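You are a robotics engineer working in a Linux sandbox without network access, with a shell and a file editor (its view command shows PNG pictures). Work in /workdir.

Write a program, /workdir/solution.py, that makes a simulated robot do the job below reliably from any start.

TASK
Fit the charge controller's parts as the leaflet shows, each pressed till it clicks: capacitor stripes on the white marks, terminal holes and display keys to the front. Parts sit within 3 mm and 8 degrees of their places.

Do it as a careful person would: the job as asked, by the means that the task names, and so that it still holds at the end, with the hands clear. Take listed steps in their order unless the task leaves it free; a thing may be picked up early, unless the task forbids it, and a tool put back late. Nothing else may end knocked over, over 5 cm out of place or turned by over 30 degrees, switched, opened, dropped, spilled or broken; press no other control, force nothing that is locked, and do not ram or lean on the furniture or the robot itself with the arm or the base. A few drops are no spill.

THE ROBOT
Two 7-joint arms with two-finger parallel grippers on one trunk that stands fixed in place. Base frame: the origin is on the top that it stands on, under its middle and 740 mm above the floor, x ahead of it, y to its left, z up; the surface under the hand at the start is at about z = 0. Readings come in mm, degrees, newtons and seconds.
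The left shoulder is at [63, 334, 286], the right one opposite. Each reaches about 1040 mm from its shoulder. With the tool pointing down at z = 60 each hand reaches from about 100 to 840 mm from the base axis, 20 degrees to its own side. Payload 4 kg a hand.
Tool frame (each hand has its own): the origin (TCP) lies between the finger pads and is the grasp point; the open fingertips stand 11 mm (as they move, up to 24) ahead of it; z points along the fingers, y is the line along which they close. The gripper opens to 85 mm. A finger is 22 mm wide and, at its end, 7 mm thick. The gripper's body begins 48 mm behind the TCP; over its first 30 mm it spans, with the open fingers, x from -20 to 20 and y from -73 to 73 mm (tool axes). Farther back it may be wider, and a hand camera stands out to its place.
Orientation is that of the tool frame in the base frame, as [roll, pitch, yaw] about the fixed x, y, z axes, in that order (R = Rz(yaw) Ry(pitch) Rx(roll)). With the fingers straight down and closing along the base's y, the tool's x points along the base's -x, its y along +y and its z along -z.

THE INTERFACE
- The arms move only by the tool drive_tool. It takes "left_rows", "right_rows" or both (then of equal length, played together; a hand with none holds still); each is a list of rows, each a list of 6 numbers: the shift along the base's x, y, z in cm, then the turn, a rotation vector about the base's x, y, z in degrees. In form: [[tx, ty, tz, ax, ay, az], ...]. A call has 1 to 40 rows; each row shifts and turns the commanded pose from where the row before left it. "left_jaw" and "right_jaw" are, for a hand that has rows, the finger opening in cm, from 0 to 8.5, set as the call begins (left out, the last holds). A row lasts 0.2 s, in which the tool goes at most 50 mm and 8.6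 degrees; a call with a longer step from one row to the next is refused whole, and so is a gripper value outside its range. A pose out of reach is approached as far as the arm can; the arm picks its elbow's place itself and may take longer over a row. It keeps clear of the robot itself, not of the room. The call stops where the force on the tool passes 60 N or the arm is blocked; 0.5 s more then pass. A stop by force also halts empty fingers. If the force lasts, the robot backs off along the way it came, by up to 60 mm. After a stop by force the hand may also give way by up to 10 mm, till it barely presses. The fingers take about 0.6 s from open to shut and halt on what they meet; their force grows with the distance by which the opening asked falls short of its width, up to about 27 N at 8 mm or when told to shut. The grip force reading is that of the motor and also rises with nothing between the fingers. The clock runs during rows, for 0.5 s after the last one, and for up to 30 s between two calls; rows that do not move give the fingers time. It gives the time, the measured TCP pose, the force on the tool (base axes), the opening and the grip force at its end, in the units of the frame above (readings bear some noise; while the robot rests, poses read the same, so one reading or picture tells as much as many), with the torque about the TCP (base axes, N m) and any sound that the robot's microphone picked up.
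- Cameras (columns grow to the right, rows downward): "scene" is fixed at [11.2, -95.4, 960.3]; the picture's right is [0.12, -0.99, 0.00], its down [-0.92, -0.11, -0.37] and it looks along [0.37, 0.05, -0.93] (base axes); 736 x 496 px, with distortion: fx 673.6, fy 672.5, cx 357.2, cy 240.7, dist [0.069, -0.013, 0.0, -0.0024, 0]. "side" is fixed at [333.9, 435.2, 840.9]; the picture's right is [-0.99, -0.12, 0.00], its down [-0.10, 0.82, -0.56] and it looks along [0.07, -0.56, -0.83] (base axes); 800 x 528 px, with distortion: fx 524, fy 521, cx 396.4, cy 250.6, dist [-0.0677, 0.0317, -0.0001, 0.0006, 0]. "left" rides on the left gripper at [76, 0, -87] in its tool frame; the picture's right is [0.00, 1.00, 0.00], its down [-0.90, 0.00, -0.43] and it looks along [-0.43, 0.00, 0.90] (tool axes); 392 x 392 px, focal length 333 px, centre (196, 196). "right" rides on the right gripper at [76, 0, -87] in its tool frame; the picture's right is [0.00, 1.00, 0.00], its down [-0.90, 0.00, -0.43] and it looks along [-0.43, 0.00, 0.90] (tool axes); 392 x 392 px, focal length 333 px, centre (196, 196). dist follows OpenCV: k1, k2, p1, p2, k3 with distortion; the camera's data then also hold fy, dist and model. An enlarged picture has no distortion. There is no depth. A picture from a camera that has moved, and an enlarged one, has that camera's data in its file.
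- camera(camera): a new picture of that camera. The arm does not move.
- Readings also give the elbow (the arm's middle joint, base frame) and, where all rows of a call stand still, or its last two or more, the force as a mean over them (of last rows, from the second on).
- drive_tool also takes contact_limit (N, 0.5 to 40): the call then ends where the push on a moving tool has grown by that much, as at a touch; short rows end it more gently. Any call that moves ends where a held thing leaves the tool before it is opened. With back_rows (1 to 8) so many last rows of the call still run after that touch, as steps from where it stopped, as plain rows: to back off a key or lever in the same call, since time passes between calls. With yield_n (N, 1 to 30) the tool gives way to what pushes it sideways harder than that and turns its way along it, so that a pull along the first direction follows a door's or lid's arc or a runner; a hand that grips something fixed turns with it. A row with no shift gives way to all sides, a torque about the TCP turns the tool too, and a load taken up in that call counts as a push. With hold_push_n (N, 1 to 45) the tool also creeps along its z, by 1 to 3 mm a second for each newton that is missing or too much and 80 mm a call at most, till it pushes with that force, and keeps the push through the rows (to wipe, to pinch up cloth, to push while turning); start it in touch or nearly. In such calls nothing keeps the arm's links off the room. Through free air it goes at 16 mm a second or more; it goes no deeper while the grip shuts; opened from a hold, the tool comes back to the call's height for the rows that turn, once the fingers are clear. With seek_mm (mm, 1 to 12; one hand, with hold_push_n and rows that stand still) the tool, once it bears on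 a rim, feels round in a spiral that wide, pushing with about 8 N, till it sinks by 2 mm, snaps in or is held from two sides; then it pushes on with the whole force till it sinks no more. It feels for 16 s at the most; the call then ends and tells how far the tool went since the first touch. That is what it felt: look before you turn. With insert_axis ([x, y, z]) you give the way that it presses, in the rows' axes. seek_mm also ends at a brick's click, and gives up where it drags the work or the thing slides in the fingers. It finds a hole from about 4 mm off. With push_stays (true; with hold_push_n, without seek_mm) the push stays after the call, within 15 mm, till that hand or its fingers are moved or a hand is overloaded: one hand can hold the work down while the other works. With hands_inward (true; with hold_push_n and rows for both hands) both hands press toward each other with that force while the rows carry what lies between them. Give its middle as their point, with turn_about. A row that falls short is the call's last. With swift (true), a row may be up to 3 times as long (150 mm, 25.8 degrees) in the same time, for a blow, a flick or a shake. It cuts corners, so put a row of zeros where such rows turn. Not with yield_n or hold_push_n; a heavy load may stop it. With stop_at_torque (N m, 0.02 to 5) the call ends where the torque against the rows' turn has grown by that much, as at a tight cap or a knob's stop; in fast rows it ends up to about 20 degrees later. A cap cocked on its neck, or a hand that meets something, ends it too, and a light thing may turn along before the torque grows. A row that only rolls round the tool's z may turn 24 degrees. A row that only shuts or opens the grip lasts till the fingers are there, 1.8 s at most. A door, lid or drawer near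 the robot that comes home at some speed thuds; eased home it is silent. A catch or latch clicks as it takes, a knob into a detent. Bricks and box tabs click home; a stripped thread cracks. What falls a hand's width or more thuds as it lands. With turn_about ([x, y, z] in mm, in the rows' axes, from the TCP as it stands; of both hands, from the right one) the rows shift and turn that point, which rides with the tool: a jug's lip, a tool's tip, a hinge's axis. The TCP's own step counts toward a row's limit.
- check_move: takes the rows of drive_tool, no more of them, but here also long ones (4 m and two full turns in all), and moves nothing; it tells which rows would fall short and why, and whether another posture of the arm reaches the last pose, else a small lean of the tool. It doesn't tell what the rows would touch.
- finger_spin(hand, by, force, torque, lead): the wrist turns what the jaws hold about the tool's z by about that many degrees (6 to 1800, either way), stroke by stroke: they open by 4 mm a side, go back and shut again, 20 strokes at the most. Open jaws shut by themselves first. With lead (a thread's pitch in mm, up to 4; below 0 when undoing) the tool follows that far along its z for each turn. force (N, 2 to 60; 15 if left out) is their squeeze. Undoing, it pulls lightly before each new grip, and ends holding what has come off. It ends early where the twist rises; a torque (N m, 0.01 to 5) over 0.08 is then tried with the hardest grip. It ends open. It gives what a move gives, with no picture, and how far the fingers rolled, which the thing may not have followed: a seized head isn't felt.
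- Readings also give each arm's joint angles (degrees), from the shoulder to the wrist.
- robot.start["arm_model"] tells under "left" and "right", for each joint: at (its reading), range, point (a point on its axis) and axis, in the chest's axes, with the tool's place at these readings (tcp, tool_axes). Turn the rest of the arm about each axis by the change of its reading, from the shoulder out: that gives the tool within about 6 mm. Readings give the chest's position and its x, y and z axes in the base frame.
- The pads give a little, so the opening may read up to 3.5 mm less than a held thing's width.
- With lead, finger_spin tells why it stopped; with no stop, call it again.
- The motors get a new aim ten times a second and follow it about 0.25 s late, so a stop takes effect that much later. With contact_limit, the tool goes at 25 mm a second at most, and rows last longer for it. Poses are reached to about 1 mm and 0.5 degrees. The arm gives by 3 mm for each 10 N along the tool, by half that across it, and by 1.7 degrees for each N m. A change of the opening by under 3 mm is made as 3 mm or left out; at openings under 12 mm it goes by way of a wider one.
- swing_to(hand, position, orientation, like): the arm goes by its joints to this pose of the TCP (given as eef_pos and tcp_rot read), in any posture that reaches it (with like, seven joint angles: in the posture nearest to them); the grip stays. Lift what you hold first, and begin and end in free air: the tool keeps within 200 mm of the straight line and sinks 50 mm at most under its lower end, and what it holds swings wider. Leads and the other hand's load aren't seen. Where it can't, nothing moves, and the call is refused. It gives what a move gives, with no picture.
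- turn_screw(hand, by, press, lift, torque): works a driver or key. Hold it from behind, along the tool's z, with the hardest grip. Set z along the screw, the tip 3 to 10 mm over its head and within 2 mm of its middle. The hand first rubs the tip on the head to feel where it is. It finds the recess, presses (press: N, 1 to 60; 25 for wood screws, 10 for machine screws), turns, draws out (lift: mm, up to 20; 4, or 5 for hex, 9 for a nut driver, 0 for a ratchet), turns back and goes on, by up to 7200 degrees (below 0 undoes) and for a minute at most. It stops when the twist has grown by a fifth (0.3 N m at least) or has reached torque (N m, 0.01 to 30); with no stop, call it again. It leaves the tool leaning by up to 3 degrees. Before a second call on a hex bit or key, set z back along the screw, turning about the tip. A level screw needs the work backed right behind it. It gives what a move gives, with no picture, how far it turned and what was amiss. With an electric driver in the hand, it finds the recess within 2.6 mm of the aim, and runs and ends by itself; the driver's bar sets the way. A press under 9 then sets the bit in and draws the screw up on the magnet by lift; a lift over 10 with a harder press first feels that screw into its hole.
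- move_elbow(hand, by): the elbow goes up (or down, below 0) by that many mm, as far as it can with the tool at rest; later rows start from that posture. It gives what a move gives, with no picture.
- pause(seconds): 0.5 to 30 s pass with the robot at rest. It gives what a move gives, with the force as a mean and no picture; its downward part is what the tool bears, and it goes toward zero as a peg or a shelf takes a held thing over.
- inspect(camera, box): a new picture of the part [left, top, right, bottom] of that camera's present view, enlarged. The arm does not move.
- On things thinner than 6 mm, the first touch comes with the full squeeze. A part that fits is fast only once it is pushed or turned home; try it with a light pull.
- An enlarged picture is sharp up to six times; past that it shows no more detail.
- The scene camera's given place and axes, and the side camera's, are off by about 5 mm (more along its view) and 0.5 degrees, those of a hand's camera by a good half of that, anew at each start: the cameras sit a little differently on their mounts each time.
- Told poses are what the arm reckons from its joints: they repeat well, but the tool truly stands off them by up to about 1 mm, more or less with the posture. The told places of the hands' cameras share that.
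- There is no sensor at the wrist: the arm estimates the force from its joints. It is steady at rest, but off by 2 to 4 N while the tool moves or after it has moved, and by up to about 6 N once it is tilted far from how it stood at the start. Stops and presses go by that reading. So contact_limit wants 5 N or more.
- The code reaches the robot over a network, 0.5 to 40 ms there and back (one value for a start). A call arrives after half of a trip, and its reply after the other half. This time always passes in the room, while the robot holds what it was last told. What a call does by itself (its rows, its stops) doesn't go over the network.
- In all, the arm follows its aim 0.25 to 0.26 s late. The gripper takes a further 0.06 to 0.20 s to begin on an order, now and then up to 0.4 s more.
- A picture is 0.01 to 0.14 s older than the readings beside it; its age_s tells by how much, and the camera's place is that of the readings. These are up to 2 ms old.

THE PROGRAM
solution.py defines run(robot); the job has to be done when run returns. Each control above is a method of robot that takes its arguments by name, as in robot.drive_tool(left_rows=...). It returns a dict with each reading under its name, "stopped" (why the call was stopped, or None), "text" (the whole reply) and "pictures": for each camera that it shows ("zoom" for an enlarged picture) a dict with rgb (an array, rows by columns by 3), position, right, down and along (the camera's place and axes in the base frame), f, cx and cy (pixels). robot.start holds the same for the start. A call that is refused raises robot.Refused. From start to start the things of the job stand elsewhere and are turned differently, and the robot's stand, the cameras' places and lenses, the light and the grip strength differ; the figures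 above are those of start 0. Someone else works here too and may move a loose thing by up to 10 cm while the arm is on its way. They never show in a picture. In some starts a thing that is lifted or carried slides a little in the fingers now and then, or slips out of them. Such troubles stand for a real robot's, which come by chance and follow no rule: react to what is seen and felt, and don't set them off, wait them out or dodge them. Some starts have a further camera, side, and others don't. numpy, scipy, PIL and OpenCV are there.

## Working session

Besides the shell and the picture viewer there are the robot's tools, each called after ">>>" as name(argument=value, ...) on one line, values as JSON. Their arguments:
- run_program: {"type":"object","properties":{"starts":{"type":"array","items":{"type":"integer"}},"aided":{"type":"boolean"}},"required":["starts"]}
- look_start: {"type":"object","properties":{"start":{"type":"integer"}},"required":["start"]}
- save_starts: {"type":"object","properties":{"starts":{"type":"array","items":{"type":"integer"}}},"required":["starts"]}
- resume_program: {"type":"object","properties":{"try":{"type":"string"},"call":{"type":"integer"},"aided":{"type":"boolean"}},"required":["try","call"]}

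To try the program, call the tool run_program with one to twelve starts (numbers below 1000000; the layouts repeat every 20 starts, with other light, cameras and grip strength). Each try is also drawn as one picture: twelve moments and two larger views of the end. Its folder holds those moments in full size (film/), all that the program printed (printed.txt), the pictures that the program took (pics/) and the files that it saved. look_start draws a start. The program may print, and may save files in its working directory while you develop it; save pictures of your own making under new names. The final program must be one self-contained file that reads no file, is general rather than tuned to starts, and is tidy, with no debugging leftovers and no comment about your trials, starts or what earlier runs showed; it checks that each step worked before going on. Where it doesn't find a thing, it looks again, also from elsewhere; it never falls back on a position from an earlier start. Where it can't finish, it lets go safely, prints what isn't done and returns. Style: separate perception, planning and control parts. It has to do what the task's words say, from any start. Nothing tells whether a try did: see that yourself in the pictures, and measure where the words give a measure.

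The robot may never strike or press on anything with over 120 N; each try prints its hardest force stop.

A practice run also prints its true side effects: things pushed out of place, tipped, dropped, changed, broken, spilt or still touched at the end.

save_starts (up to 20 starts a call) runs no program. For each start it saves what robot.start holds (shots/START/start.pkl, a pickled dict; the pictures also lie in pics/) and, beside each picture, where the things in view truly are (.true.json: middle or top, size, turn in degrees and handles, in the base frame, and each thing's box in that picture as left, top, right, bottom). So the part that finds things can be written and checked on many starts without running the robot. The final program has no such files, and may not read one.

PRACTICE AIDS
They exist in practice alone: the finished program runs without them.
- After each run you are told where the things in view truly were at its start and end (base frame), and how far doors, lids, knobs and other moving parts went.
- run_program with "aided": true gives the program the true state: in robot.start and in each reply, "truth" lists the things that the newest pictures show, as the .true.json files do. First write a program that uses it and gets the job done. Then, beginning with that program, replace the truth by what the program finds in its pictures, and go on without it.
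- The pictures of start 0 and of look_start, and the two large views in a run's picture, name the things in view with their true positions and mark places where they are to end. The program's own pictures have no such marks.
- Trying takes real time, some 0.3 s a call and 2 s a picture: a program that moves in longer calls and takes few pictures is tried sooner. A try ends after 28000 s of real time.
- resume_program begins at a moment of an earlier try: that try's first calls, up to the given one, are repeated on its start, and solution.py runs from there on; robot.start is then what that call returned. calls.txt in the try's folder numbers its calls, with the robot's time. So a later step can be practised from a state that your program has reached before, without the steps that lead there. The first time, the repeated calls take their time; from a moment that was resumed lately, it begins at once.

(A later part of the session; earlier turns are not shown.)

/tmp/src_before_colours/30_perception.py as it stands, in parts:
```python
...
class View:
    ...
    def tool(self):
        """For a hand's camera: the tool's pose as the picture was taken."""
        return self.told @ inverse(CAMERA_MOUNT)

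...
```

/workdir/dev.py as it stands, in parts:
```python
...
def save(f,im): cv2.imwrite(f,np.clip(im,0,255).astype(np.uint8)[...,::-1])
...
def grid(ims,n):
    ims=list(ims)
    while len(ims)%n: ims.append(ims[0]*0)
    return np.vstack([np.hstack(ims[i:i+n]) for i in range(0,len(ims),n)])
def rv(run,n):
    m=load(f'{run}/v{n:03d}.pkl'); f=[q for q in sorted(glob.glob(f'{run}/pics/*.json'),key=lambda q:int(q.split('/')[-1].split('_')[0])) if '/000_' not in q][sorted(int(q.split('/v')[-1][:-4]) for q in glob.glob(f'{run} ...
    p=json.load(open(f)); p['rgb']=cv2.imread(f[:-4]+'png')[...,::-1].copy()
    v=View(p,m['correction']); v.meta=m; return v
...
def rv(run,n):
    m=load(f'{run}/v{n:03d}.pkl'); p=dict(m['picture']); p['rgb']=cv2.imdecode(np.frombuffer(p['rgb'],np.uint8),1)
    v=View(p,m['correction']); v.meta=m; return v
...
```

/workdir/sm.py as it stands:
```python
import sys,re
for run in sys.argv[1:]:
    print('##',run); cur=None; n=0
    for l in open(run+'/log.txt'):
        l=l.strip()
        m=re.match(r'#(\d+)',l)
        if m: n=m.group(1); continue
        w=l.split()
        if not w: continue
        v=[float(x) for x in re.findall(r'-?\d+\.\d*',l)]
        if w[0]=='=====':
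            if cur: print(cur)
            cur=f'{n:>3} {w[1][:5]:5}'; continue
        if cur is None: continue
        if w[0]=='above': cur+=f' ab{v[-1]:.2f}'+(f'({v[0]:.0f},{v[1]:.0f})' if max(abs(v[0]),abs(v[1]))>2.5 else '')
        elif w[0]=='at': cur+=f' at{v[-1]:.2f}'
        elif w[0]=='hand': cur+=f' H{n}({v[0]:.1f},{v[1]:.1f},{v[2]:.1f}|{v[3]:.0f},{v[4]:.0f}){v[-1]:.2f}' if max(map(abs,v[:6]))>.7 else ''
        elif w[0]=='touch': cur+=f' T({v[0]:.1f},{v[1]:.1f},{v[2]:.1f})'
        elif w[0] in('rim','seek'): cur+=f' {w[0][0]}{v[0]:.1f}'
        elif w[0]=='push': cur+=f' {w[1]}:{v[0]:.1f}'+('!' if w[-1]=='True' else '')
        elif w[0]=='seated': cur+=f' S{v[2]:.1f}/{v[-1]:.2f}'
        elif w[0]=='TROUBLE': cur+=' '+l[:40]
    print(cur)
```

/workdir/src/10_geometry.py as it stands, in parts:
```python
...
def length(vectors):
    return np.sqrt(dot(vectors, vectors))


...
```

```bash
cd /workdir && grep -A200 '===== display' runs/017_start54/log.txt | grep -v REFUSED | cut -c1-250 | head -90
```

```text
===== display module
plan board right 5.00 5.04 40.00 56.00 [ 337.26 -123.68   37.99]
   #107 200.5 r [296.4, -116.0, 125.8] [-180.0, 15.1, 74.8] F[-0.3, -0.2, -0.6] op 18.7/0.1 E-198.1   
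   #108 203.5 r [306.0, -352.7, 126.3] [180.0, 4.9, 2.0] F[0.2, 0.0, 0.4] op 18.7/0.1 E-339.9 SWING to [ 306.4 -352.6  126.2] like [ -3.  14.   0. 133.   1.  39.   5.] got [ -3.  13.   2. 133.   0.  39.   7.] E[156.2, -339.9, 694.9]  
   #109 205.1 r [306.1, -352.6, 126.4] [179.9, 4.9, 2.0] F[0.3, 0.0, 0.4] op 56.9/0.0 E-339.9 {'right_jaw': 5.600057198318238}  
   #110 inspect right aim-cam [ 0.   -0.13 -0.18  0.05 -0.07  0.06] bias [ 0.22  0.92 -1.22]
above [-0.11  0.45 -0.38  0.   -0.    0.01] 0.89
   #111 208.3 r [300.1, -352.5, 74.6] [179.9, 4.9, 2.0] F[-0.6, -0.8, 3.0] op 56.9/0.0 E-343.8 {'contact_limit': 15}  
   #112 210.8 r [300.2, -352.8, 39.8] [179.9, 4.9, 2.0] F[-1.3, 0.5, 0.0] op 56.9/0.2 E-348.0 {'contact_limit': 8}  
   #113 inspect right aim-cam [ 0.13 -0.08 -0.39  0.06 -0.04  0.04] bias [ 0.22  0.89 -1.26]
at [-0.04 -0.2  -0.48  0.    0.   -0.03] 0.88
   #114 212.6 r [300.4, -352.9, 39.8] [179.9, 4.9, 2.0] F[-1.3, 0.4, 0.1] op 40.1/32.9 E-348.0 {'right_jaw': 0.0}  
   #115 213.7 r [300.4, -352.7, 49.5] [179.9, 4.8, 2.0] F[-1.5, -0.1, -1.4] op 40.1/32.2 E-346.0   
   #116 214.8 r [299.6, -352.4, 126.3] [179.9, 4.8, 2.0] F[1.1, -0.8, 0.9] op 0.0/25.4 E-340.1  stopped in row 3 (right hand): the held thing left the tool; the commanded pose is now the measured one 
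TROUBLE it slipped out of the fingers
   #117 220.1 r [299.8, -350.7, 221.1] [-179.8, 0.1, -90.1] F[-0.6, -0.1, -0.3] op 0.0/25.7 E-334.9 SWING to [ 299.8 -350.9  221.4] like [ -4.  -3.  -0. 127.   0.  56. -86.] got [ -0.  -3.   5. 127.   0.  56. -85.] E[38.0, -334.9, 706.2]  
   #118 226.0 l [332.2, -52.5, 261.5] [-180.0, -19.9, -45.2] F[-0.1, -1.0, 2.0] op 10.1/0.1 E262.0 SWING to [331.7 -52.2 261.3] like [ 58.  12.   0. 105.   6.  43. -17.] got [ 54.  12.  -4. 106.   7.  43. -17.] E[116.0, 262.0, 697.1]  
   #119 227.8 l [332.2, -52.3, 261.5] [-180.0, -19.9, -45.2] F[0.0, -1.0, 2.0] op 85.2/0.1 E263.1 {'left_jaw': 8.5}  
   #120 camera left aim-cam [-0.22 -0.02 -0.17 -0.04 -0.07  0.12] bias [-0.95  0.14 -0.54]
fixture board [-0.21 -1.21  0.1   0.03  0.1   0.07] 0.95
   #121 231.8 l [283.8, 207.3, 242.9] [179.9, -20.2, -44.9] F[-0.6, -1.3, 2.9] op 85.2/0.0 E374.2 SWING to [283.7 207.3 243.3] like [ 20. -16.   0. 136. -12.  42.  33.] got [ 20. -16.   2. 136. -13.  43.  35.] E[-48.9, 374.2, 690.1]  
   #122 camera left aim-cam [ 0.1   0.01  0.2   0.01 -0.03  0.09] bias [-0.9   0.08 -0.56]
fixture left tray [-0.27 -0.3  -0.01  0.   -0.   -0.  ] 0.67
   #123 235.6 l [301.0, 320.0, 220.6] [-180.0, -0.3, -89.8] F[-1.3, -1.4, 1.9] op 85.2/0.1 E338.1 SWING to [300.9 319.9 220.5] like [  4.  -3.   0. 127.  -0.  56.  86.] got [  8.  -3.   6. 127.   0.  56.  88.] E[40.9, 338.1, 706.0]  
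   #124 239.8 r [288.6, -303.0, 244.3] [-179.9, -20.2, 0.1] F[0.3, -0.9, 0.2] op 0.0/25.6 E-376.1 SWING to [ 288.4 -302.8  244.1] like [ 15. -21.  -0. 139.   7.  43. -20.] got [ 15. -22.   2. 139.   8.  44. -18.] E[-89.0, -376.1, 676.8]  
   #125 241.5 r [288.6, -303.1, 244.2] [-179.9, -20.2, 0.1] F[0.3, -1.0, 0.2] op 85.2/0.1 E-376.1 {'right_jaw': 8.5}  
   #126 camera right aim-cam [-0.17  0.02 -0.21  0.08 -0.    0.05] bias [ 0.18  0.87 -1.36]
fixture right tray [ 0.25  0.22  0.02 -0.    0.01  0.07] 0.62
   #127 246.7 r [292.9, -345.9, 231.9] [179.7, -20.0, -44.8] F[-0.2, -0.7, 2.7] op 85.2/0.2 E-365.9 SWING to [ 292.9 -345.8  232.1] like [ 22. -12.  -0. 136.  24.  51. -82.] got [ 19. -13.  -1. 136.  24.  50. -79.] E[-25.0, -365.9, 696.1]  
   #128 camera right aim-cam [-0.12 -0.46 -0.02 -0.02 -0.02  0.08] bias [ 0.24  0.87 -1.39]
sightings [ 332.55 -347.01   22.65] [ 432.44 -307.1    15.31] [ 434.95 -239.97    1.94]
   #129 252.5 r [332.2, -317.3, 125.7] [179.8, -24.9, -89.9] F[0.3, -0.4, 2.3] op 85.2/0.1 E-262.1 SWING to [ 332.4 -317.3  126.4] like [  29.   21.   -0.  129.   30.   47. -143.] got [  29.   21.    2.  129.   30.   46. -141.] E[193.9, -262.1, 679.0
   #130 inspect right aim-cam [-0.49 -0.39 -0.17 -0.1  -0.03  0.08] bias [ 0.18  0.77 -1.38]
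   #131 255.8 r [307.7, -372.4, 126.1] [179.9, 10.0, -134.9] F[0.4, 0.0, 0.3] op 85.2/0.1 E-355.9 SWING to [ 308.1 -372.1  126.4] like [-19.   9.   0. 141. -20.  27. -98.] got [-19.   9.   3. 141. -21.  28. -95.] E[120.0, -355.9, 702.0]  
   #132 inspect right aim-cam [-0.08 -0.32 -0.09 -0.12  0.01  0.12] bias [ 0.08  0.64 -1.37]
   #133 260.1 r [356.3, -372.0, 126.2] [179.9, 9.7, -45.1] F[-0.6, -0.2, -0.2] op 85.2/0.1 E-370.0 SWING to [ 357.  -372.1  126.4] like [-12.  21.   0. 121.  -7.  46. -27.] got [-14.  21.  -0. 121.  -7.  46. -27.] E[204.1, -370.0, 678.9]  
   #134 inspect right aim-cam [-0.2  -0.16 -0.17  0.03 -0.03  0.04] bias [ 0.01  0.68 -1.39]
   #135 265.3 r [332.9, -313.0, 126.2] [179.9, 10.0, 89.9] F[0.1, -2.8, 0.0] op 85.2/0.0 E-310.9 SWING to [ 332.5 -313.1  126.4] like [ 16.  15.  -0. 131.  16.  37.  61.] got [ 13.  15.  -2. 132.  17.  37.  62.] E[166.1, -310.9, 693.0]  
   #136 inspect right aim-cam [-0.19  0.04  0.22  0.08  0.08  0.04] bias [ 0.02  0.62 -1.44]
loose [ 332.41 -345.4    17.18] 179.43 -89.78 0.72 639.71 0.62 0.64
   #137 277.7 r [412.0, -329.6, 662.0] [-179.7, -39.9, -0.3] F[-0.6, -1.7, 1.0] op 85.2/0.1 E-338.9 SWING to [ 412.  -329.7  661.4] like [  2. -12.  -0.  63.   2.  90.  -2.] got [  3. -12.   2.  62.   1.  90.  -1.] E[-26.8, -338.9, 696.8]  
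plan None left 25.00 64.72 44.00 49.08 [190.14  44.06  14.  ]
   #138 282.4 l [294.0, -346.0, 125.2] [179.8, 25.0, -179.7] F[0.3, 0.4, 3.1] op 85.2/0.1 E-43.1 SWING to [ 293.9 -345.7  125.5] like [81. 65.  0. 36. 25. 77. 93.] got [81. 64. -1. 38. 27. 76. 92.] E[124.9, -43.1, 470.2]  
   #139 283.9 l [293.9, -345.8, 125.6] [179.8, 25.0, -179.7] F[0.1, -0.7, 2.2] op 49.2/0.0 E-41.8 {'left_jaw': 4.907673137881747}  
   #140 inspect left aim-cam [-0.12 -0.49  0.06 -0.01  0.11  0.13] bias [-0.93  0.11 -0.52]
above [-0.71  0.52  0.66  0.   -0.   -0.05] 1.00
   #141 287.4 l [325.1, -344.5, 73.2] [179.8, 25.0, -179.7] F[-1.8, -0.4, 2.8] op 49.2/0.1 E-49.8 {'contact_limit': 15}  
   #142 289.8 l [325.4, -344.8, 38.2] [179.8, 25.0, -179.7] F[-2.8, 0.5, 3.0] op 49.2/0.0 E-55.9 {'contact_limit': 8}  
   #143 inspect left aim-cam [-0.23 -0.31  0.22 -0.03  0.11  0.1 ] bias [-0.96  0.24 -0.52]
at [-0.01 -0.26  0.3   0.   -0.    0.02] 0.95
   #144 291.8 l [325.4, -344.9, 38.5] [179.8, 25.0, -179.7] F[-2.9, 0.5, 3.1] op 43.9/32.6 E-55.9 {'left_jaw': 0.0}  
   #145 292.9 l [325.0, -344.8, 48.3] [179.8, 25.0, -179.7] F[-0.8, -1.4, -0.8] op 43.9/33.2 E-54.0   
   #146 294.0 l [324.9, -344.8, 125.5] [180.0, 24.9, -179.7] F[0.9, -1.7, 2.7] op 43.9/32.5 E-40.9   
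   #147 295.5 l [304.2, -290.4, 139.5] [180.0, 24.9, -179.7] F[-2.9, -4.3, 2.5] op 43.9/32.8 E-1.0   
   #148 298.9 l [267.6, -209.3, 140.2] [-164.8, 26.9, -119.4] F[0.0, -2.6, 1.9] op 43.9/33.0 E-7.1 SWING to [ 268.2 -209.6  140.5] like [87. 56.  7. 64. 23. 73. 31.] got [88. 53. 11. 62. 20. 77. 36.] E[75.0, -7.1, 536.9]  
   #149 300.3 l [249.4, -155.8, 159.3] [-164.7, 26.7, -119.2] F[-1.9, -2.3, 2.7] op 43.9/32.9 E33.1   
   #150 305.4 l [217.3, -61.2, 140.4] [-133.5, -4.2, -34.7] F[-1.0, -2.0, 1.8] op 43.9/33.3 E2.1 SWING to [217.4 -61.1 140.5] like [101.  54.  23.  80.  14.  82. -54.] got [101.  52.  24.  80.  15.  84. -53.] E[2.8, 2.1, 544.0]  
   #151 306.9 l [201.5, -19.3, 180.0] [-133.6, -4.1, -34.7] F[-1.0, -2.5, 2.4] op 43.9/32.5 E43.0   
   #152 308.8 l [197.5, -8.7, 162.7] [-131.9, -19.6, -19.0] F[0.4, -2.1, 4.5] op 43.9/33.1 E21.9 SWING to [197.3  -9.4 163.4] like [106.  49.  26.  87.  14.  86. -76.] got [105.  48.  26.  88.  15.  86. -77.] E[-15.9, 21.9, 563.0]  
TROUBLE no way there
   #153 310.6 l [197.0, -8.2, 125.5] [-131.8, -19.4, -19.0] F[0.5, -1.2, 3.6] op 43.9/33.3 E5.9 SWING to [197.5  -8.7 125.5] like [ 90.  51.  -0.  87.  27.  88. -93.] got [ 90.  50.   1.  88.  26.  87. -92.] E[61.9, 5.9, 554.0]  
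   #154 314.6 l [197.5, -7.8, 51.8] [-131.8, -19.4, -19.0] F[-1.9, -2.8, 4.1] op 43.9/32.8 E-28.2 {'contact_limit': 15}  
   #155 317.2 l [197.4, -8.8, 36.6] [-131.9, -19.4, -19.0] F[-0.6, -2.4, 4.4] op 43.9/32.6 E-35.2 {'contact_limit': 5} stopped in row 10 (left hand): the force on the tool changed by as much as was asked; the commanded pose now l 
laid 0.09
   #156 318.6 l [197.6, -8.8, 36.9] [-131.8, -19.4, -19.0] F[-0.2, 0.3, 4.2] op 48.7/0.0 E-35.2 {'left_jaw': 4.89}  
   #157 319.7 l [197.2, -9.0, 61.1] [-132.0, -19.4, -19.0] F[-0.5, -2.6, 2.7] op 48.7/0.1 E-23.9   
   #158 320.9 l [197.3, -8.0, 125.5] [-131.9, -19.4, -19.0] F[-0.8, -2.0, 0.2] op 48.7/0.1 E6.0   
   #159 330.6 l [301.5, 319.8, 220.1] [179.9, -0.2, -89.9] F[-0.7, 0.1, 3.4] op 48.7/0.0 E338.0 SWING to [301.  319.7 220.5] like [  4.  -3.   0. 127.  -0.  56.  86.] got [  9.  -3.   7. 127.   0.  56.  88.] E[41.9, 338.0, 705.9]  
   #160 334.7 r [288.7, -302.7, 244.0] [180.0, -20.0, -0.1] F[0.4, -0.1, 1.3] op 85.2/0.1 E-372.2 SWING to [ 288.8 -302.8  244.1] like [ 15. -21.  -0. 139.   7.  43. -20.] got [ 14. -22.   1. 138.   7.  44. -17.] E[-89.0, -372.2, 676.9]  
   #161 camera right aim-cam [-0.15 -0.06 -0.13  0.09 -0.03  0.09] bias [ 0.    0.68 -1.4 ]
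fixture right tray [0.37 0.11 0.   0.   0.   0.12] 0.66
   #162 339.4 r [300.0, -350.5, 221.6] [-180.0, -0.2, -90.1] F[-0.3, 1.0, 0.6] op 85.2/0.0 E-332.9 SWING to [ 299.9 -350.7  221.4] like [ -4.  -3.  -0. 127.   0.  56. -86.] got [ -5.  -3.  -0. 127.   0.  56. -85.] E[39.0, -332.9, 705.9]  
   #163 345.3 l [330.1, -52.6, 261.6] [179.8, -19.8, -45.1] F[0.1, -0.9, 1.6] op 48.7/0.0 E261.9 SWING to [330.5 -52.2 261.2] like [ 58.  12.  -0. 105.   7.  43. -17.] got [ 55.  12.  -2. 106.   7.  43. -16.] E[113.8, 261.9, 697.9]  
   #164 346.7 l [330.1, -52.6, 261.6] [179.8, -19.8, -45.0] F[0.2, -0.8, 1.6] op 84.7/0.0 E261.9 {'left_jaw': 8.5}  
   #165 camera left aim-cam [-0.46  0.29 -0.36 -0.06 -0.11  0.01] bias [-1.04  0.32 -0.5 ]
fixture board [-0.18  0.07 -0.01 -0.   -0.    0.  ] 0.94
   #166 350.6 l [283.3, 207.3, 243.1] [-179.9, -19.9, -45.0] F[-1.1, -0.7, 3.0] op 84.7/0.0 E374.9 SWING to [283.3 207.1 243.3] like [ 20. -16.   0. 136. -12.  43.  33.] got [ 20. -16.   2. 136. -12.  43.  34.] E[-47.9, 374.9, 690.0]  
   #167 camera left aim-cam [-0.47  0.12  0.05  0.01 -0.09  0.02] bias [-0.89  0.27 -0.54]
fixture left tray [ 0.14  0.43  0.01 -0.    0.    0.01] 0.67
   #168 356.2 l [203.2, 11.7, 253.2] [179.8, -19.9, -45.0] F[-0.1, 0.3, 1.1] op 84.7/0.1 E346.8 SWING to [202.7  11.9 253.4] like [ 75.  -2.   0. 123.  15.  42. -39.] got [ 68.  -2.  -5. 123.  14.  42. -37.] E[59.1, 346.8, 706.0]  
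   #169 camera left aim-cam [ 0.1   0.09 -0.07 -0.05 -0.03  0.07] bias [-0.79  0.21 -0.49]
sightings [222.83  15.93  10.68] [293.42 109.75   8.81] [260.89 105.67  12.85]
   #170 367.0 l [244.7, 37.1, 125.9] [-180.0, -24.8, -134.7] F[-1.3, 0.5, 0.8] op 84.7/0.1 E239.9 SWING to [245.1  37.1 125.5] like [ 37.  24.  -0. 123. -37.  43. 128.] got [ 34.  24.  -3. 123. -36.  43. 127.] E[205.0, 239.9, 669.9]  
   #171 inspect left aim-cam [-0.35 -0.2  -0.07 -0.12  0.04  0.01] bias [-0.79  0.24 -0.52]
   #172 370.4 l [180.5, 15.5, 125.2] [179.9, 9.8, 180.0] F[-0.7, -0.3, 3.1] op 84.7/0.0 E197.1 SWING to [180.7  15.7 125.5] like [ 78.  19.   0. 124.  17.  36.  88.] got [ 79.  19.   2. 125.  16.  35.  90.] E[91.0, 197.1, 684.2]  
   #173 inspect left aim-cam [-0.25 -0.46  0.13 -0.11  0.12  0.06] bias [-0.89  0.21 -0.5 ]
   #174 374.8 l [223.9, -27.3, 125.4] [-179.9, 9.9, -90.1] F[0.7, -0.7, 1.7] op 84.7/0.1 E132.8 SWING to [223.8 -27.4 125.5] like [ 69.  31.   0. 102.   4.  56.  19.] got [ 68.  31.   0. 103.   4.  55.  19.] E[144.0, 132.8, 648.0]  
   #175 inspect left aim-cam [-0.29 -0.08  0.15 -0.07 -0.09  0.04] bias [-0.95  0.33 -0.47]
   #176 378.6 l [267.0, 16.3, 125.2] [180.0, 10.0, 0.0] F[0.5, -0.3, 0.4] op 84.7/0.1 E185.0 SWING to [266.8  15.7 125.4] like [ 51.  28.  -0. 109. -10.  50. -44.] got [ 50.  27.   0. 110. -10.  50. -43.] E[188.0, 185.0, 659.9]  
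   #177 inspect left aim-cam [-0.19 -0.11 -0.15  0.06 -0.03  0.05] bias [-0.97  0.25 -0.45]
```

```bash
cd /workdir && grep -A2000 '===== display' runs/017_start54/log.txt | grep -v -E 'REFUSED|^   #|^fixture|^close|^CUR|^held' | cut -c1-200 | tail -n +12 | head -90
```

```text
laid 0.09
sightings [222.83  15.93  10.68] [293.42 109.75   8.81] [260.89 105.67  12.85]
loose [222.26  15.49   4.46] 179.76 75.30 0.78 720.31 0.67 0.68
plan None left 25.00 64.98 44.00 56.04 [ 193.59 -141.04   14.  ]
above [-0.02 -0.16  0.39 -0.    0.   -0.16] 0.85
at [ 0.06  0.46 -0.59 -0.    0.   -0.04] 0.85
laid 0.34
sightings [ 189.71 -165.34   10.38] [ 266.86 -163.83   10.6 ] [ 96.12 -38.3   11.49]
loose [ 189.16 -164.65    5.25] 179.70 -13.96 0.71 736.40 0.67 0.65
plan None left 30.00 59.84 44.00 56.04 [ 193.52 -141.02   14.  ]
above [-1.05  0.29  0.54 -0.    0.    0.21] 0.95
at [-0.05  0.35  0.33 -0.   -0.   -0.06] 0.80
laid -0.53
sightings [ 194.79 -144.65   10.42] [ 191.49 -145.08    8.31] [ 268.55 -162.64   10.64]
loose [ 192.8  -147.61   13.95] 97.31 165.96 0.67 1087.87 0.80 0.50
plan None left 10.00 2.69 40.00 56.08 [191.21 -44.45  14.  ]
above [ 1.62  0.74 -0.18  0.   -0.32 -0.04] 0.78
at [-0.04  0.06 -0.06 -0.   -0.03 -0.  ] 0.77
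laid 0.87
sightings [193.68 -46.86   9.13] [193.01 -46.77   9.68] [ 95.27 -16.05  13.11]
loose [193.35 -50.5   13.48] 97.52 -164.25 0.87 1132.36 0.81 0.52
plan None left 10.00 2.48 40.00 56.06 [191.22 -63.66  14.  ]
above [ 0.17  0.38 -0.16  0.    0.1   0.01] 0.77
at [ 0.09  0.17 -0.07  0.   -0.05 -0.01] 0.73
laid 0.28
sightings [194.84 -67.92   9.75] [191.64 -68.57   8.79] [55.95 -6.85 14.08]
loose [194.88 -70.37  14.05] 97.15 -164.12 0.63 957.94 0.80 0.51
plan None right 5.00 2.15 44.00 56.03 [193.65 -44.29  14.  ]
above [ 0.22  0.21  0.21 -0.    0.23  0.03] 0.97
at [-0.06  1.39  0.61 -0.   -0.03 -0.  ] 1.00
laid -0.01
sightings [192.18 -45.89   8.97] [192.93 -45.96   9.96] [ 98.03 -28.49  11.22]
loose [191.19 -49.14  13.06] 97.32 165.35 0.73 1130.19 0.84 0.57
plan None left 10.00 2.68 40.00 56.16 [191.   -44.34  14.  ]
above [ 0.27  0.36 -0.12  0.    0.05  0.01] 0.78
at [-0.01 -1.1   0.47 -0.    0.11  0.01] 0.78
laid 0.75
sightings [192.58 -46.7    9.27] [190.29 -46.9    9.7 ] [292.63 -19.9   39.64]
loose [192.77 -50.37  13.14] 97.46 -164.54 0.81 1125.98 0.81 0.52
```

View /workdir/runs/017_start54/film.png

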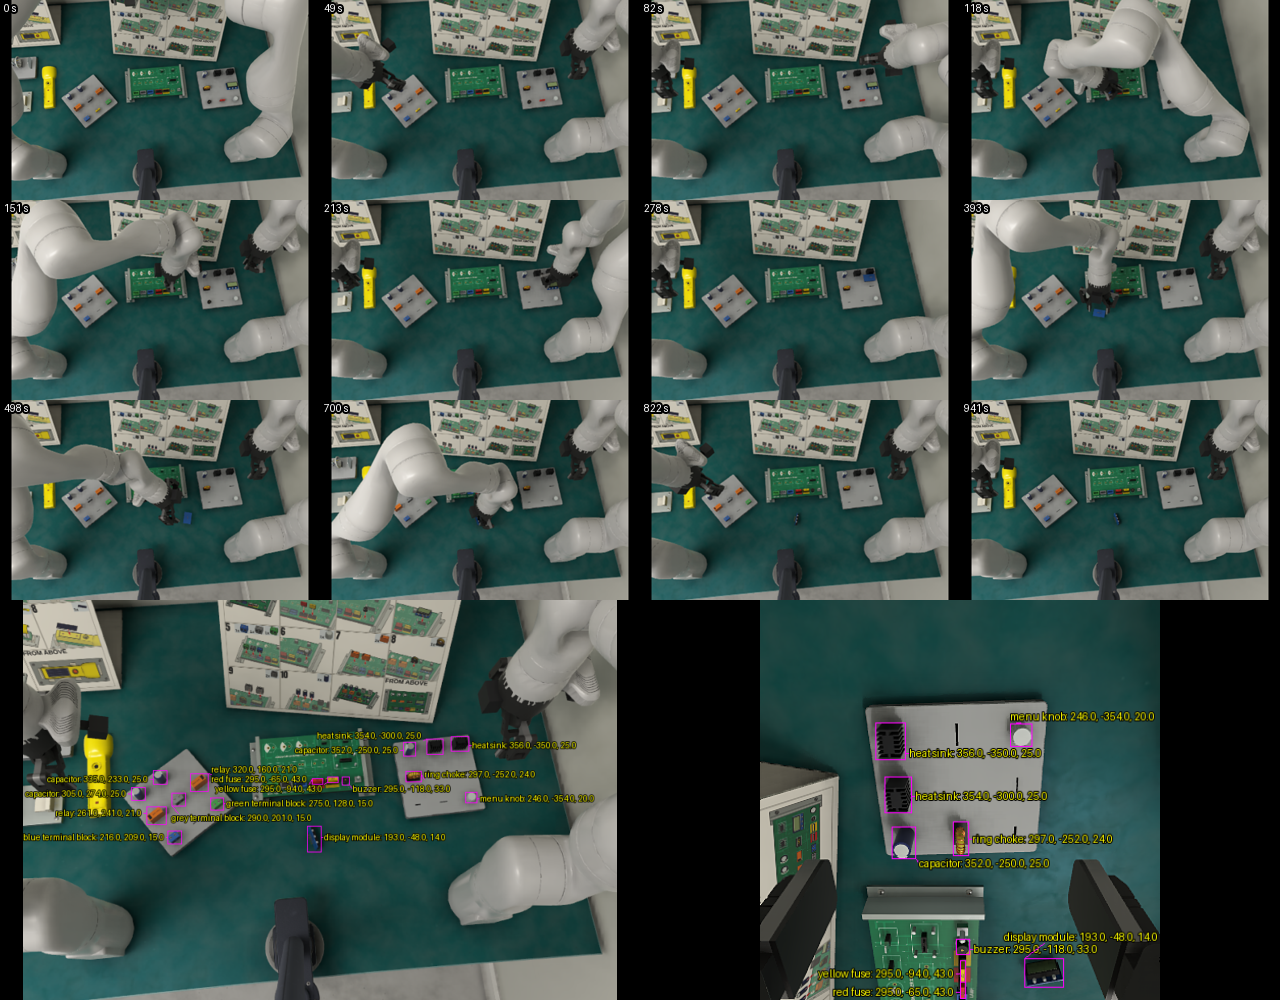

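```bash
cd /workdir && python3 sm.py runs/017_start57 | cut -c1-420; awk '/===== capac/{n++} n>=2' runs/017_start57/log.txt | grep -v -E 'REFUSED|^fixture|^close|^CUR|^held|inspect|camera' | grep -E -v '^   #' | cut -c1-200 | head -70
```

```text
## runs/017_start57
 28 red   ab0.75 at0.94 T(0.5,-0.2,5.6) r4.2 15:-0.1!
 47 yello ab0.98 at0.93 T(0.4,-0.1,5.9) r4.9 r4.7 T(0.6,-0.1,6.1) r4.6 r4.5 15:4.5 19:-0.5!
 77 buzze ab0.90 at0.83 H92(-0.9,0.2,-1.6|-0,-3)0.89 T(0.2,0.2,2.3) 15:2.2 19:2.0 23:-2.5!
 99 displ ab0.98 at0.94 T(-0.3,-0.6,4.9) r4.5 15:2.6 19:-0.6!
121 green ab0.89 at0.81 T(0.3,-0.1,1.4) 15:0.2!
141 grey  ab0.69 at0.73 T(-0.1,0.1,5.6) r1.1 15:1.0 19:-0.0!
162 blue  ab0.91 at0.92 T(-0.4,-0.3,0.8) 15:0.5 19:-0.6!
182 menu  ab0.90 at0.89 T(0.3,-0.2,7.7) r0.8 15:0.6 19:-0.3!
204 relay ab0.95 at0.92 H219(-0.7,0.2,0.3|-0,5)0.85 T(-0.2,0.3,2.5) 15:1.6 19:1.6 23:1.6 26:1.4 S1.4/0.81 15:0.8 22:-0.3!
236 relay ab0.91 at0.92 T(-0.2,0.2,1.1) 15:0.8 19:0.7 23:-0.2!
257 ring  ab0.93 at0.93 H272(-1.7,0.2,-1.7|-0,-2)0.92 T(0.1,-0.5,3.6) r3.6 T(0.5,0.1,3.4) r3.4 r3.4 T(-0.1,-0.8,3.4) r3.5 T(1.1,0.3,3.4) r3.4 T(-0.0,-0.2,3.6) r3.7 T(0.2,0.4,3.7) r3.7 T(0.3,-0.0,4.0) r4.0 r4.0 T(-1.9,-0.3,1.1) 15:-0.1 19:-0.5!
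322 heat  ab0.97 at0.91 H336(0.0,0.0,-1.2|-0,0)0.92 T(-0.4,-0.3,0.6) 15:0.3 19:-0.7!
342 heat  ab0.98 at0.97 T(0.2,0.2,1.5) 15:1.2 19:0.1!
362 capac ab0.89 at0.80 T(-0.0,0.1,1.1) 15:0.8 19:0.1!
383 capac ab0.73 at0.80 H397(-0.8,0.2,-0.8|-0,-1)0.74 T(0.5,-0.0,3.3) r3.3 T(0.4,-0.1,3.6) r3.5 r3.4 T(-0.3,0.1,3.5) r3.4 T(0.3,-0.2,3.4) r3.3 T(0.2,-0.9,4.0) r4.0 T(0.0,0.1,3.8) r3.7 T(0.1,-0.2,3.4) r3.4 r3.2 T(-2.5,-0.3,3.8) r3.8 T(1.4,0.4,3.5) r3.5 T(-2.1,0.7,3.9) r3.9 T(3.4,0.2,3.8) r3.8 TROUBLE it does not go in TROUBLE the arm was stopped on its way u TROUBLE it slipped out of the fingers ab0.88 at0.72 TROUBLE 
===== capacitor
plan board left 0.00 0.05 17.99 30.00 [376.19 -13.16  29.63]
above [-0.56  0.22 -0.23 -0.   -0.    0.04] 0.73
at [-0.   -0.06  0.14 -0.   -0.    0.07] 0.80
hand [-0.76  0.17 -0.75 -0.16 -0.53  2.75] 0.74
touch [ 0.46 -0.02  3.3  -0.11 -0.19  0.04]
rim 3.30
hand [ 0.    0.01  0.02  0.   -0.   -0.  ] 0.74
touch [ 0.41 -0.06  3.56 -0.11 -0.19  0.03]
rim 3.47
rim 3.37
hand [ 0.    0.   -0.01  0.    0.   -0.  ] 0.67
touch [-0.26  0.13  3.48 -0.09  0.31  0.04]
rim 3.39
hand [-0.    0.    0.01  0.    0.   -0.  ] 0.72
touch [ 0.33 -0.18  3.4  -0.12 -0.09  0.02]
rim 3.30
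hand [ 0.  0.  0.  0.  0. -0.] 0.72
touch [ 0.16 -0.89  3.95  0.18 -0.1   0.11]
rim 3.95
hand [-0.    0.    0.03 -0.    0.   -0.  ] 0.71
touch [ 0.02  0.13  3.77 -0.2   0.32 -0.27]
rim 3.68
hand [ 0.  0. -0.  0.  0. -0.] 0.71
touch [ 0.06 -0.17  3.39  0.26 -0.3   0.34]
rim 3.39
rim 3.19
hand [ 0.    0.01 -0.08 -0.01  0.01 -0.  ] 0.57
touch [-2.54 -0.28  3.76 -0.32  0.34 -0.07]
rim 3.76
hand [-0.    0.01  0.05 -0.01  0.01 -0.  ] 0.71
touch [1.36 0.43 3.54 0.16 0.33 0.04]
rim 3.54
hand [-0.    0.01  0.   -0.01  0.01 -0.  ] 0.69
touch [-2.1   0.66  3.85 -0.37 -0.13 -0.05]
rim 3.85
hand [-0.    0.    0.02 -0.    0.01 -0.  ] 0.71
touch [3.44 0.23 3.84 0.13 0.05 0.04]
rim 3.84
TROUBLE it does not go in
TROUBLE the arm was stopped on its way up
TROUBLE it slipped out of the fingers
sightings [213.8   33.99  10.15] [286.75  51.54  12.56] [190.37  -9.6    9.1 ]
loose [215.2   33.79   8.65] 90.69 -73.62 0.76 810.24 0.60 0.62
plan left tray right 20.00 70.69 18.14 30.28 [472.18 173.9   11.99]
above [-2.09  0.3  -0.53 -0.   -0.04 -0.  ] 0.88
at [ 0.05  0.01 -0.03 -0.   -0.02 -0.  ] 0.72
TROUBLE no way there
TROUBLE no way there
TROUBLE no way there
TROUBLE no way there
TROUBLE no way there
TROUBLE it slipped out of the fingers
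sightings [ 224.66 -121.94   10.64] [153.72 -79.95  10.56] [ 46.47 -13.72  14.3 ]
loose [ 221.88 -119.79    8.13] 89.66 -134.81 0.82 876.62 0.33 0.67
plan left tray right 20.00 69.66 18.05 30.12 [472.34 173.69  11.99]
above [ 0.22 -0.2   0.17  0.02  0.04  0.  ] 0.78
at [ 0.36  0.52  0.42 -0.04 -0.1  -0.  ] 0.64
TROUBLE no way there
laid -0.35
sightings [193.23 -53.83   9.96] [227.44 -63.86  10.2 ] [ 49.72 -14.13  13.47]
loose [194.14 -52.08   8.51] 89.52 160.05 0.76 810.76 0.48 0.64
plan left tray right 25.00 64.52 18.23 30.46 [472.24 173.92  11.99]
above [ 1.48 -0.58  1.19 -0.   -0.01 -0.  ] 0.94
at [ 0.08  0.19  0.17 -0.01 -0.05 -0.  ] 0.55
hand [ 0.05 -0.48 -0.85  0.84 -0.07 -2.58] 0.75
touch [ 0.5  -0.21  3.32  0.02  0.08 -0.23]
rim 3.23
hand [ 0.01 -0.   -0.01  0.    0.   -0.  ] 0.79
touch [ 0.3  -0.37  3.43 -0.11 -0.02 -0.22]
```

View /workdir/runs/017_start57/film.png

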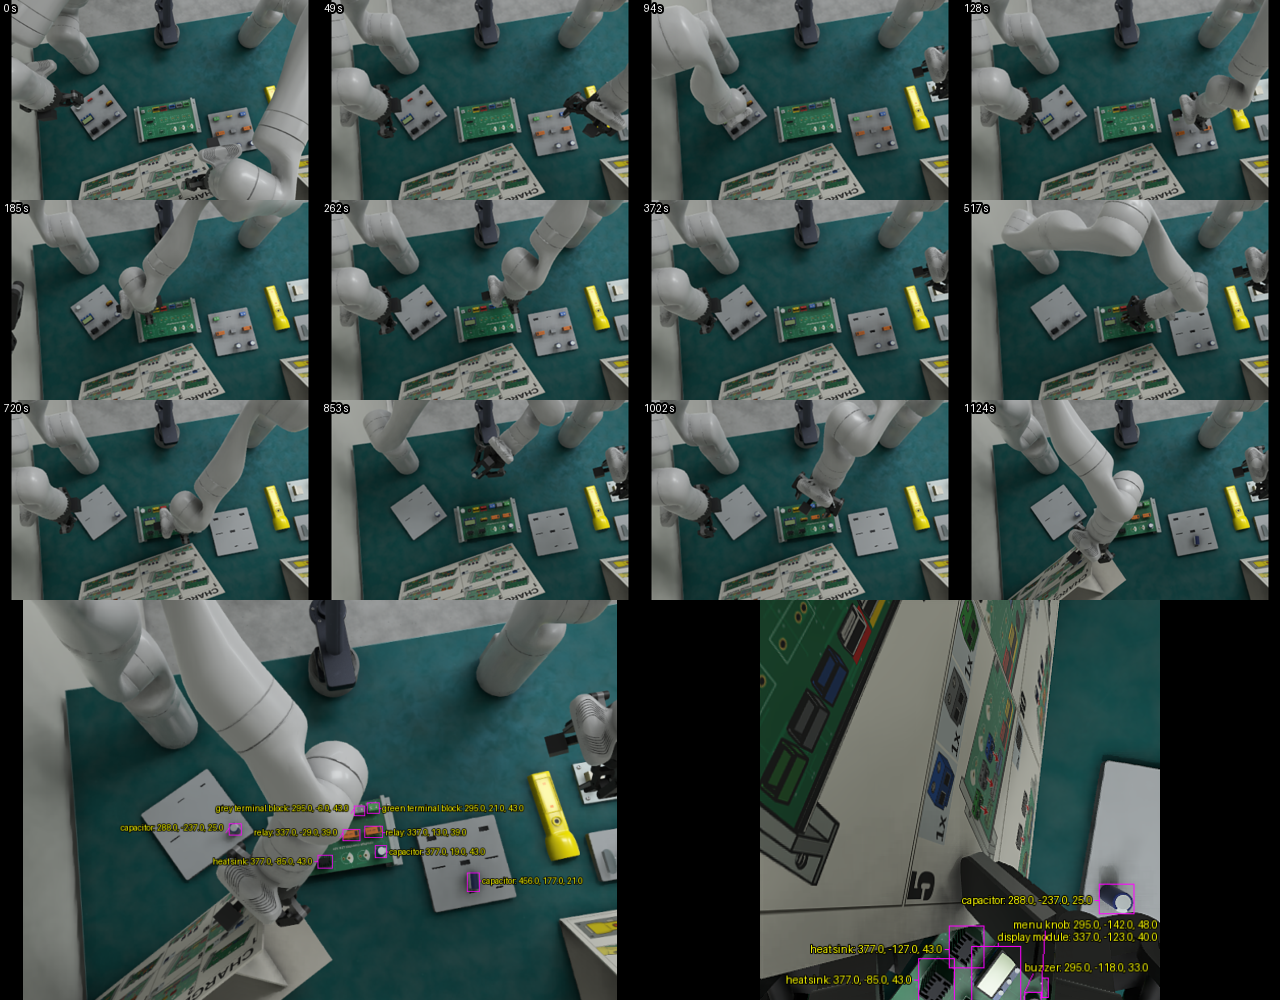

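```bash
cd /workdir && cat tr2.py; awk '/===== capac/{n++} n>=2' runs/017_start57/log.txt | grep -v -E 'REFUSED' | cut -c1-210 | sed -n '1,42p'; grep -B6 -A3 'on its way up' runs/017_start5[67]/log.txt | cut -c1-330
```

```text
import sys,glob,pickle
run,name,a,b=sys.argv[1:5]
for f in sorted(glob.glob(run+'/v*.pkl')):
    n=int(f[-7:-4])
    if not int(a)<=n<=int(b): continue
    m=pickle.load(open(f,'rb')); t=m['truth']
    if not t: continue
    if isinstance(t,dict): t=sum([v for v in t.values() if isinstance(v,list)],[])
    print(n,[(tuple(round(x) for x in e['centre']),e.get('yaw'),e.get('tilt')) for e in t if name in e['name'] and e['centre'][2]>47])
===== capacitor
plan board left 0.00 0.05 17.99 30.00 [376.19 -13.16  29.63]
   #384 640.1 l [376.2, 18.5, 125.7] [-179.9, 0.1, -89.5] F[-0.7, -0.8, 0.7] op 22.4/0.0 E185.0   
   #385 648.7 l [473.3, 175.2, 125.4] [-180.0, 0.2, 91.7] F[-0.2, -0.8, 0.1] op 22.4/0.0 E256.1 SWING to [473.1 175.3 125.3] like [  21.   30.    0.  103.    0.   47. -113.] got [  22.   30.    2.  103.   -2.  
   #386 650.0 l [473.3, 175.2, 125.4] [179.9, 0.2, 91.7] F[-0.2, -0.7, 0.1] op 30.4/0.1 E256.1 {'left_jaw': 3.000154035094638}  
   #387 inspect left aim-cam [-0.42  0.04 -0.44 -0.04 -0.03  0.05] bias [-0.73 -1.14 -0.33]
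above [-0.56  0.22 -0.23 -0.   -0.    0.04] 0.73
   #388 652.7 l [473.0, 175.2, 81.1] [-180.0, 0.2, 91.7] F[0.7, 0.4, 1.0] op 30.4/0.0 E246.0 {'contact_limit': 15}  
   #389 655.0 l [472.6, 175.1, 46.2] [-180.0, 0.2, 91.7] F[1.8, -0.6, 0.9] op 30.4/0.0 E240.0 {'contact_limit': 8}  
   #390 inspect left aim-cam [ 0.16 -0.22 -0.06  0.04 -0.05  0.05] bias [-0.75 -1.04 -0.44]
at [-0.   -0.06  0.14 -0.   -0.    0.07] 0.80
   #391 656.6 l [472.7, 175.1, 46.2] [-180.0, 0.2, 91.7] F[1.8, -0.5, 0.9] op 17.9/32.9 E240.0 {'left_jaw': 0.0}  
   #392 657.5 l [473.4, 174.6, 54.4] [-180.0, 0.2, 91.7] F[0.7, -1.7, -1.0] op 17.9/32.7 E242.1   
   #393 658.6 l [472.5, 174.2, 125.6] [179.9, 0.2, 91.7] F[-0.5, 0.0, 0.9] op 17.5/32.5 E255.9   
   #394 667.0 l [377.2, -12.9, 125.0] [-179.9, 0.1, -89.8] F[0.3, -0.5, 0.9] op 17.5/32.7 E168.8 SWING to [376.9 -12.4 125.5] like [48. 33. -0. 97.  0. 50. 42.] got [46. 33. -2. 98.  1. 50. 42.] E[223.0, 168.8,
   #395 668.3 l [376.9, -12.6, 78.0] [180.0, 0.1, -89.8] F[-0.7, -0.5, 0.1] op 17.5/32.5 E149.9   
   #396 camera left aim-cam [-0.24 -0.07 -0.19 -0.06  0.09  0.06] bias [-0.69 -1.07 -0.46]
close board [ 0.25  0.02 -0.11  0.    0.    0.01] 0.82
CUR
   #397 inspect left aim-cam [-0. -0. -0.  0. -0. -0.] bias [-0.71 -1.13 -0.51]
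held 0.62 0.62 0.74 [-0.76  0.17 -0.75 -0.16 -0.53  2.75]
hand [-0.76  0.17 -0.75 -0.16 -0.53  2.75] 0.74
   #398 669.9 l [376.4, -13.7, 70.7] [180.0, 0.5, -92.5] F[0.1, 0.1, 1.3] op 17.5/33.0 E146.1   
   #399 671.3 l [376.7, -14.0, 67.9] [180.0, 0.5, -92.5] F[0.8, 1.4, 1.1] op 17.5/32.8 E145.1 {'contact_limit': 6} stopped in row 5 (left hand): the force on the tool changed by as much as was asked; the comman
touch [ 0.46 -0.02  3.3  -0.11 -0.19  0.04]
   #400 672.6 l [376.7, -14.1, 67.9] [180.0, 0.5, -92.5] F[-0.9, 3.1, 9.0] op 17.5/32.7 E145.1 {'hold_push_n': 10}  
rim 3.30
   #401 674.1 l [376.7, -13.7, 74.8] [-179.9, 1.0, -92.5] F[0.7, -0.5, -0.9] op 17.5/32.8 E146.1   
   #402 camera left aim-cam [-0.47  0.1   0.2   0.01  0.08  0.04] bias [-0.72 -1.18 -0.54]
close board [0.25 0.09 0.2  0.01 0.   0.01] 0.83
CUR
   #403 inspect left aim-cam [ 0.1  -0.01 -0.1   0.    0.   -0.  ] bias [-0.7 -1.3 -0.5]
held 0.74 0.73 0.72 [-0.09  0.04 -0.18  0.08 -0.11 -7.23]
hand [ 0.    0.01  0.02  0.   -0.   -0.  ] 0.74
   #404 675.5 l [376.5, -13.8, 71.8] [180.0, 0.5, -92.5] F[-0.9, -1.0, 0.3] op 17.5/32.7 E146.9   
   #405 676.9 l [376.7, -14.0, 68.3] [180.0, 0.5, -92.5] F[1.2, -1.1, 1.1] op 17.5/32.8 E145.1 {'contact_limit': 6} stopped in row 4 (left hand): the force on the tool changed by as much as was asked; the comma
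touch [ 0.41 -0.06  3.56 -0.11 -0.19  0.03]
   #406 678.2 l [376.6, -14.1, 68.2] [180.0, 0.6, -92.5] F[-0.9, 0.9, 10.8] op 17.5/32.7 E145.1 {'hold_push_n': 10}  
rim 3.47
   #407 679.5 l [376.6, -14.2, 68.1] [180.0, 0.6, -92.4] F[-1.6, 2.0, 15.0] op 17.5/32.7 E145.1 {'hold_push_n': 15}  
rim 3.37
   #408 681.0 l [376.4, -13.0, 71.2] [-179.6, 0.5, -92.5] F[0.2, -1.8, -0.4] op 17.5/33.2 E147.0   
runs/017_start56/log.txt-   #45 106.3 r [294.8, -58.8, 69.8] [179.7, 12.3, 90.0] F[-1.6, -0.1, 7.4] op 5.1/33.8 E-140.2 {'hold_push_n': 15}  {'heard': 'snap'}
runs/017_start56/log.txt-push 15 -0.08 True
runs/017_start56/log.txt-   #46 108.0 r [294.8, -58.8, 69.6] [179.7, 12.3, 90.0] F[-0.6, -1.0, 0.5] op 10.1/0.1 E-140.2 {'right_jaw': 1.01}  
runs/017_start56/log.txt-   #47 109.1 r [294.6, -59.3, 92.3] [179.7, 12.3, 90.0] F[-1.2, -0.2, 0.8] op 10.1/0.1 E-154.9   
runs/017_start56/log.txt-===== yellow fuse
runs/017_start56/log.txt-   #48 110.4 r [295.3, -59.8, 123.2] [-179.9, 12.2, 90.0] F[-1.8, -1.1, 1.5] op 10.1/0.1 E-173.9   
runs/017_start56/log.txt:TROUBLE the arm was stopped on its way up
runs/017_start56/log.txt-   #49 111.7 r [294.9, -59.3, 126.3] [-179.9, 12.2, 90.0] F[-1.0, -0.4, 0.5] op 10.1/0.0 E-176.1   
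runs/017_start56/log.txt-   #50 118.1 r [299.3, -349.0, 221.2] [-179.9, 0.1, -90.2] F[0.0, -0.3, 0.0] op 10.1/0.0 E-337.1 SWING to [ 299.6 -349.4  221.3] like [ -3.  -3.  -0. 127.   0.  56. -87.] got [  4.  -3.   9. 127.   0.  56. -86.] E[38.2, -337.1, 706.0]  
runs/017_start56/log.txt-plan board left 10.00 9.97 5.00 17.00 [295.42 -94.1   39.27]
--
runs/017_start57/log.txt-   #461 729.6 l [376.7, -17.2, 68.4] [-179.7, 0.7, -92.5] F[-0.4, -0.3, 0.5] op 17.5/32.2 E146.2 {'contact_limit': 6} stopped in row 4 (left hand): the force on the tool changed by as much as was asked; the commanded pose now li 
runs/017_start57/log.txt-touch [3.44 0.23 3.84 0.13 0.05 0.04]
runs/017_start57/log.txt-   #462 730.9 l [376.7, -17.2, 68.4] [-179.7, 0.7, -92.5] F[-2.5, 2.3, 10.7] op 17.5/31.9 E146.2 {'hold_push_n': 10}  
runs/017_start57/log.txt-rim 3.84
runs/017_start57/log.txt-TROUBLE it does not go in
runs/017_start57/log.txt-   #463 732.4 l [376.4, -17.0, 120.5] [-179.7, 0.7, -92.5] F[0.1, -0.6, 0.3] op 17.5/33.0 E169.0   
runs/017_start57/log.txt:TROUBLE the arm was stopped on its way up
runs/017_start57/log.txt-   #464 733.7 l [377.1, -16.9, 125.3] [-179.7, 0.7, -92.5] F[0.1, -1.7, 0.5] op 17.5/32.4 E171.1   
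runs/017_start57/log.txt-   #465 736.7 l [193.3, 27.0, 125.4] [-179.9, 0.7, -62.6] F[-0.6, -1.3, 0.8] op 17.5/32.3 E204.1 SWING to [193.8  27.1 125.2] like [ 67.  20.   0. 121.   0.  39.  -4.] got [ 66.  20.  -0. 122.   0.  39.  -4.] E[122.0, 204.1, 682.1]  
runs/017_start57/log.txt-   #466 738.5 l [193.4, 27.0, 90.3] [-179.9, 0.8, -62.7] F[1.2, 0.1, 0.9] op 0.0/26.2 E173.9 {'contact_limit': 15} stopped in row 1 (left hand): the held thing left the tool; the commanded pose is now the measured one 
```

```bash
cd /workdir && cat > w2.py <<'E'
exec(open('dev.py').read())
run=sys.argv[1]; name=sys.argv[2]; ims=[]
for n in map(int,sys.argv[3:]):
    v=rv(run,n); t=v.meta['truth']
    if isinstance(t,dict): t=sum([x for x in t.values() if isinstance(x,list)],[])
    print(n,v.tool[:3,3],[{k:e[k] for k in e if k not in('name','box','size')} for e in t if name in e['name'] and length(np.array(e['centre'])-v.tool[:3,3])<60])
    ims.append(cv2.resize(np.clip(v.rgb*1.2,0,255),(520,520),interpolation=cv2.INTER_CUBIC))
save('pics/a.png',grid(ims,3))
E
python3 w2.py runs/017_start57 capac 387 390 397 403 366 369 376
```

```text
387 [472.51 174.48 124.63] []
390 [472.08 173.91  45.69] [{'centre': [473.0, 175.0, 25.0], 'yaw': 91.0, 'tilt': 0, 'foot_top_z': [8.0, 42.0]}]
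397 [376.14 -13.92  77.35] [{'centre': [377.0, 19.0, 43.0], 'yaw': -90.0, 'tilt': 0, 'foot_top_z': [26.0, 60.0]}, {'centre': [377.0, -12.0, 57.0], 'yaw': -101.0, 'tilt': 0, 'foot_top_z': [39.0, 74.0]}]
403 [376.05 -15.25  74.35] [{'centre': [377.0, 19.0, 43.0], 'yaw': -90.0, 'tilt': 0, 'foot_top_z': [26.0, 60.0]}, {'centre': [377.0, -13.0, 54.0], 'yaw': -104.0, 'tilt': 1, 'foot_top_z': [36.0, 71.0]}]Traceback (most recent call last):
  File "/workdir/w2.py", line 4, in <module>
    v=rv(run,n); t=v.meta['truth']
  File "<string>", line 42, in rv
  File "<string>", line 4, in load
FileNotFoundError: [Errno 2] No such file or directory: 'runs/017_start57/v366.pkl'
```

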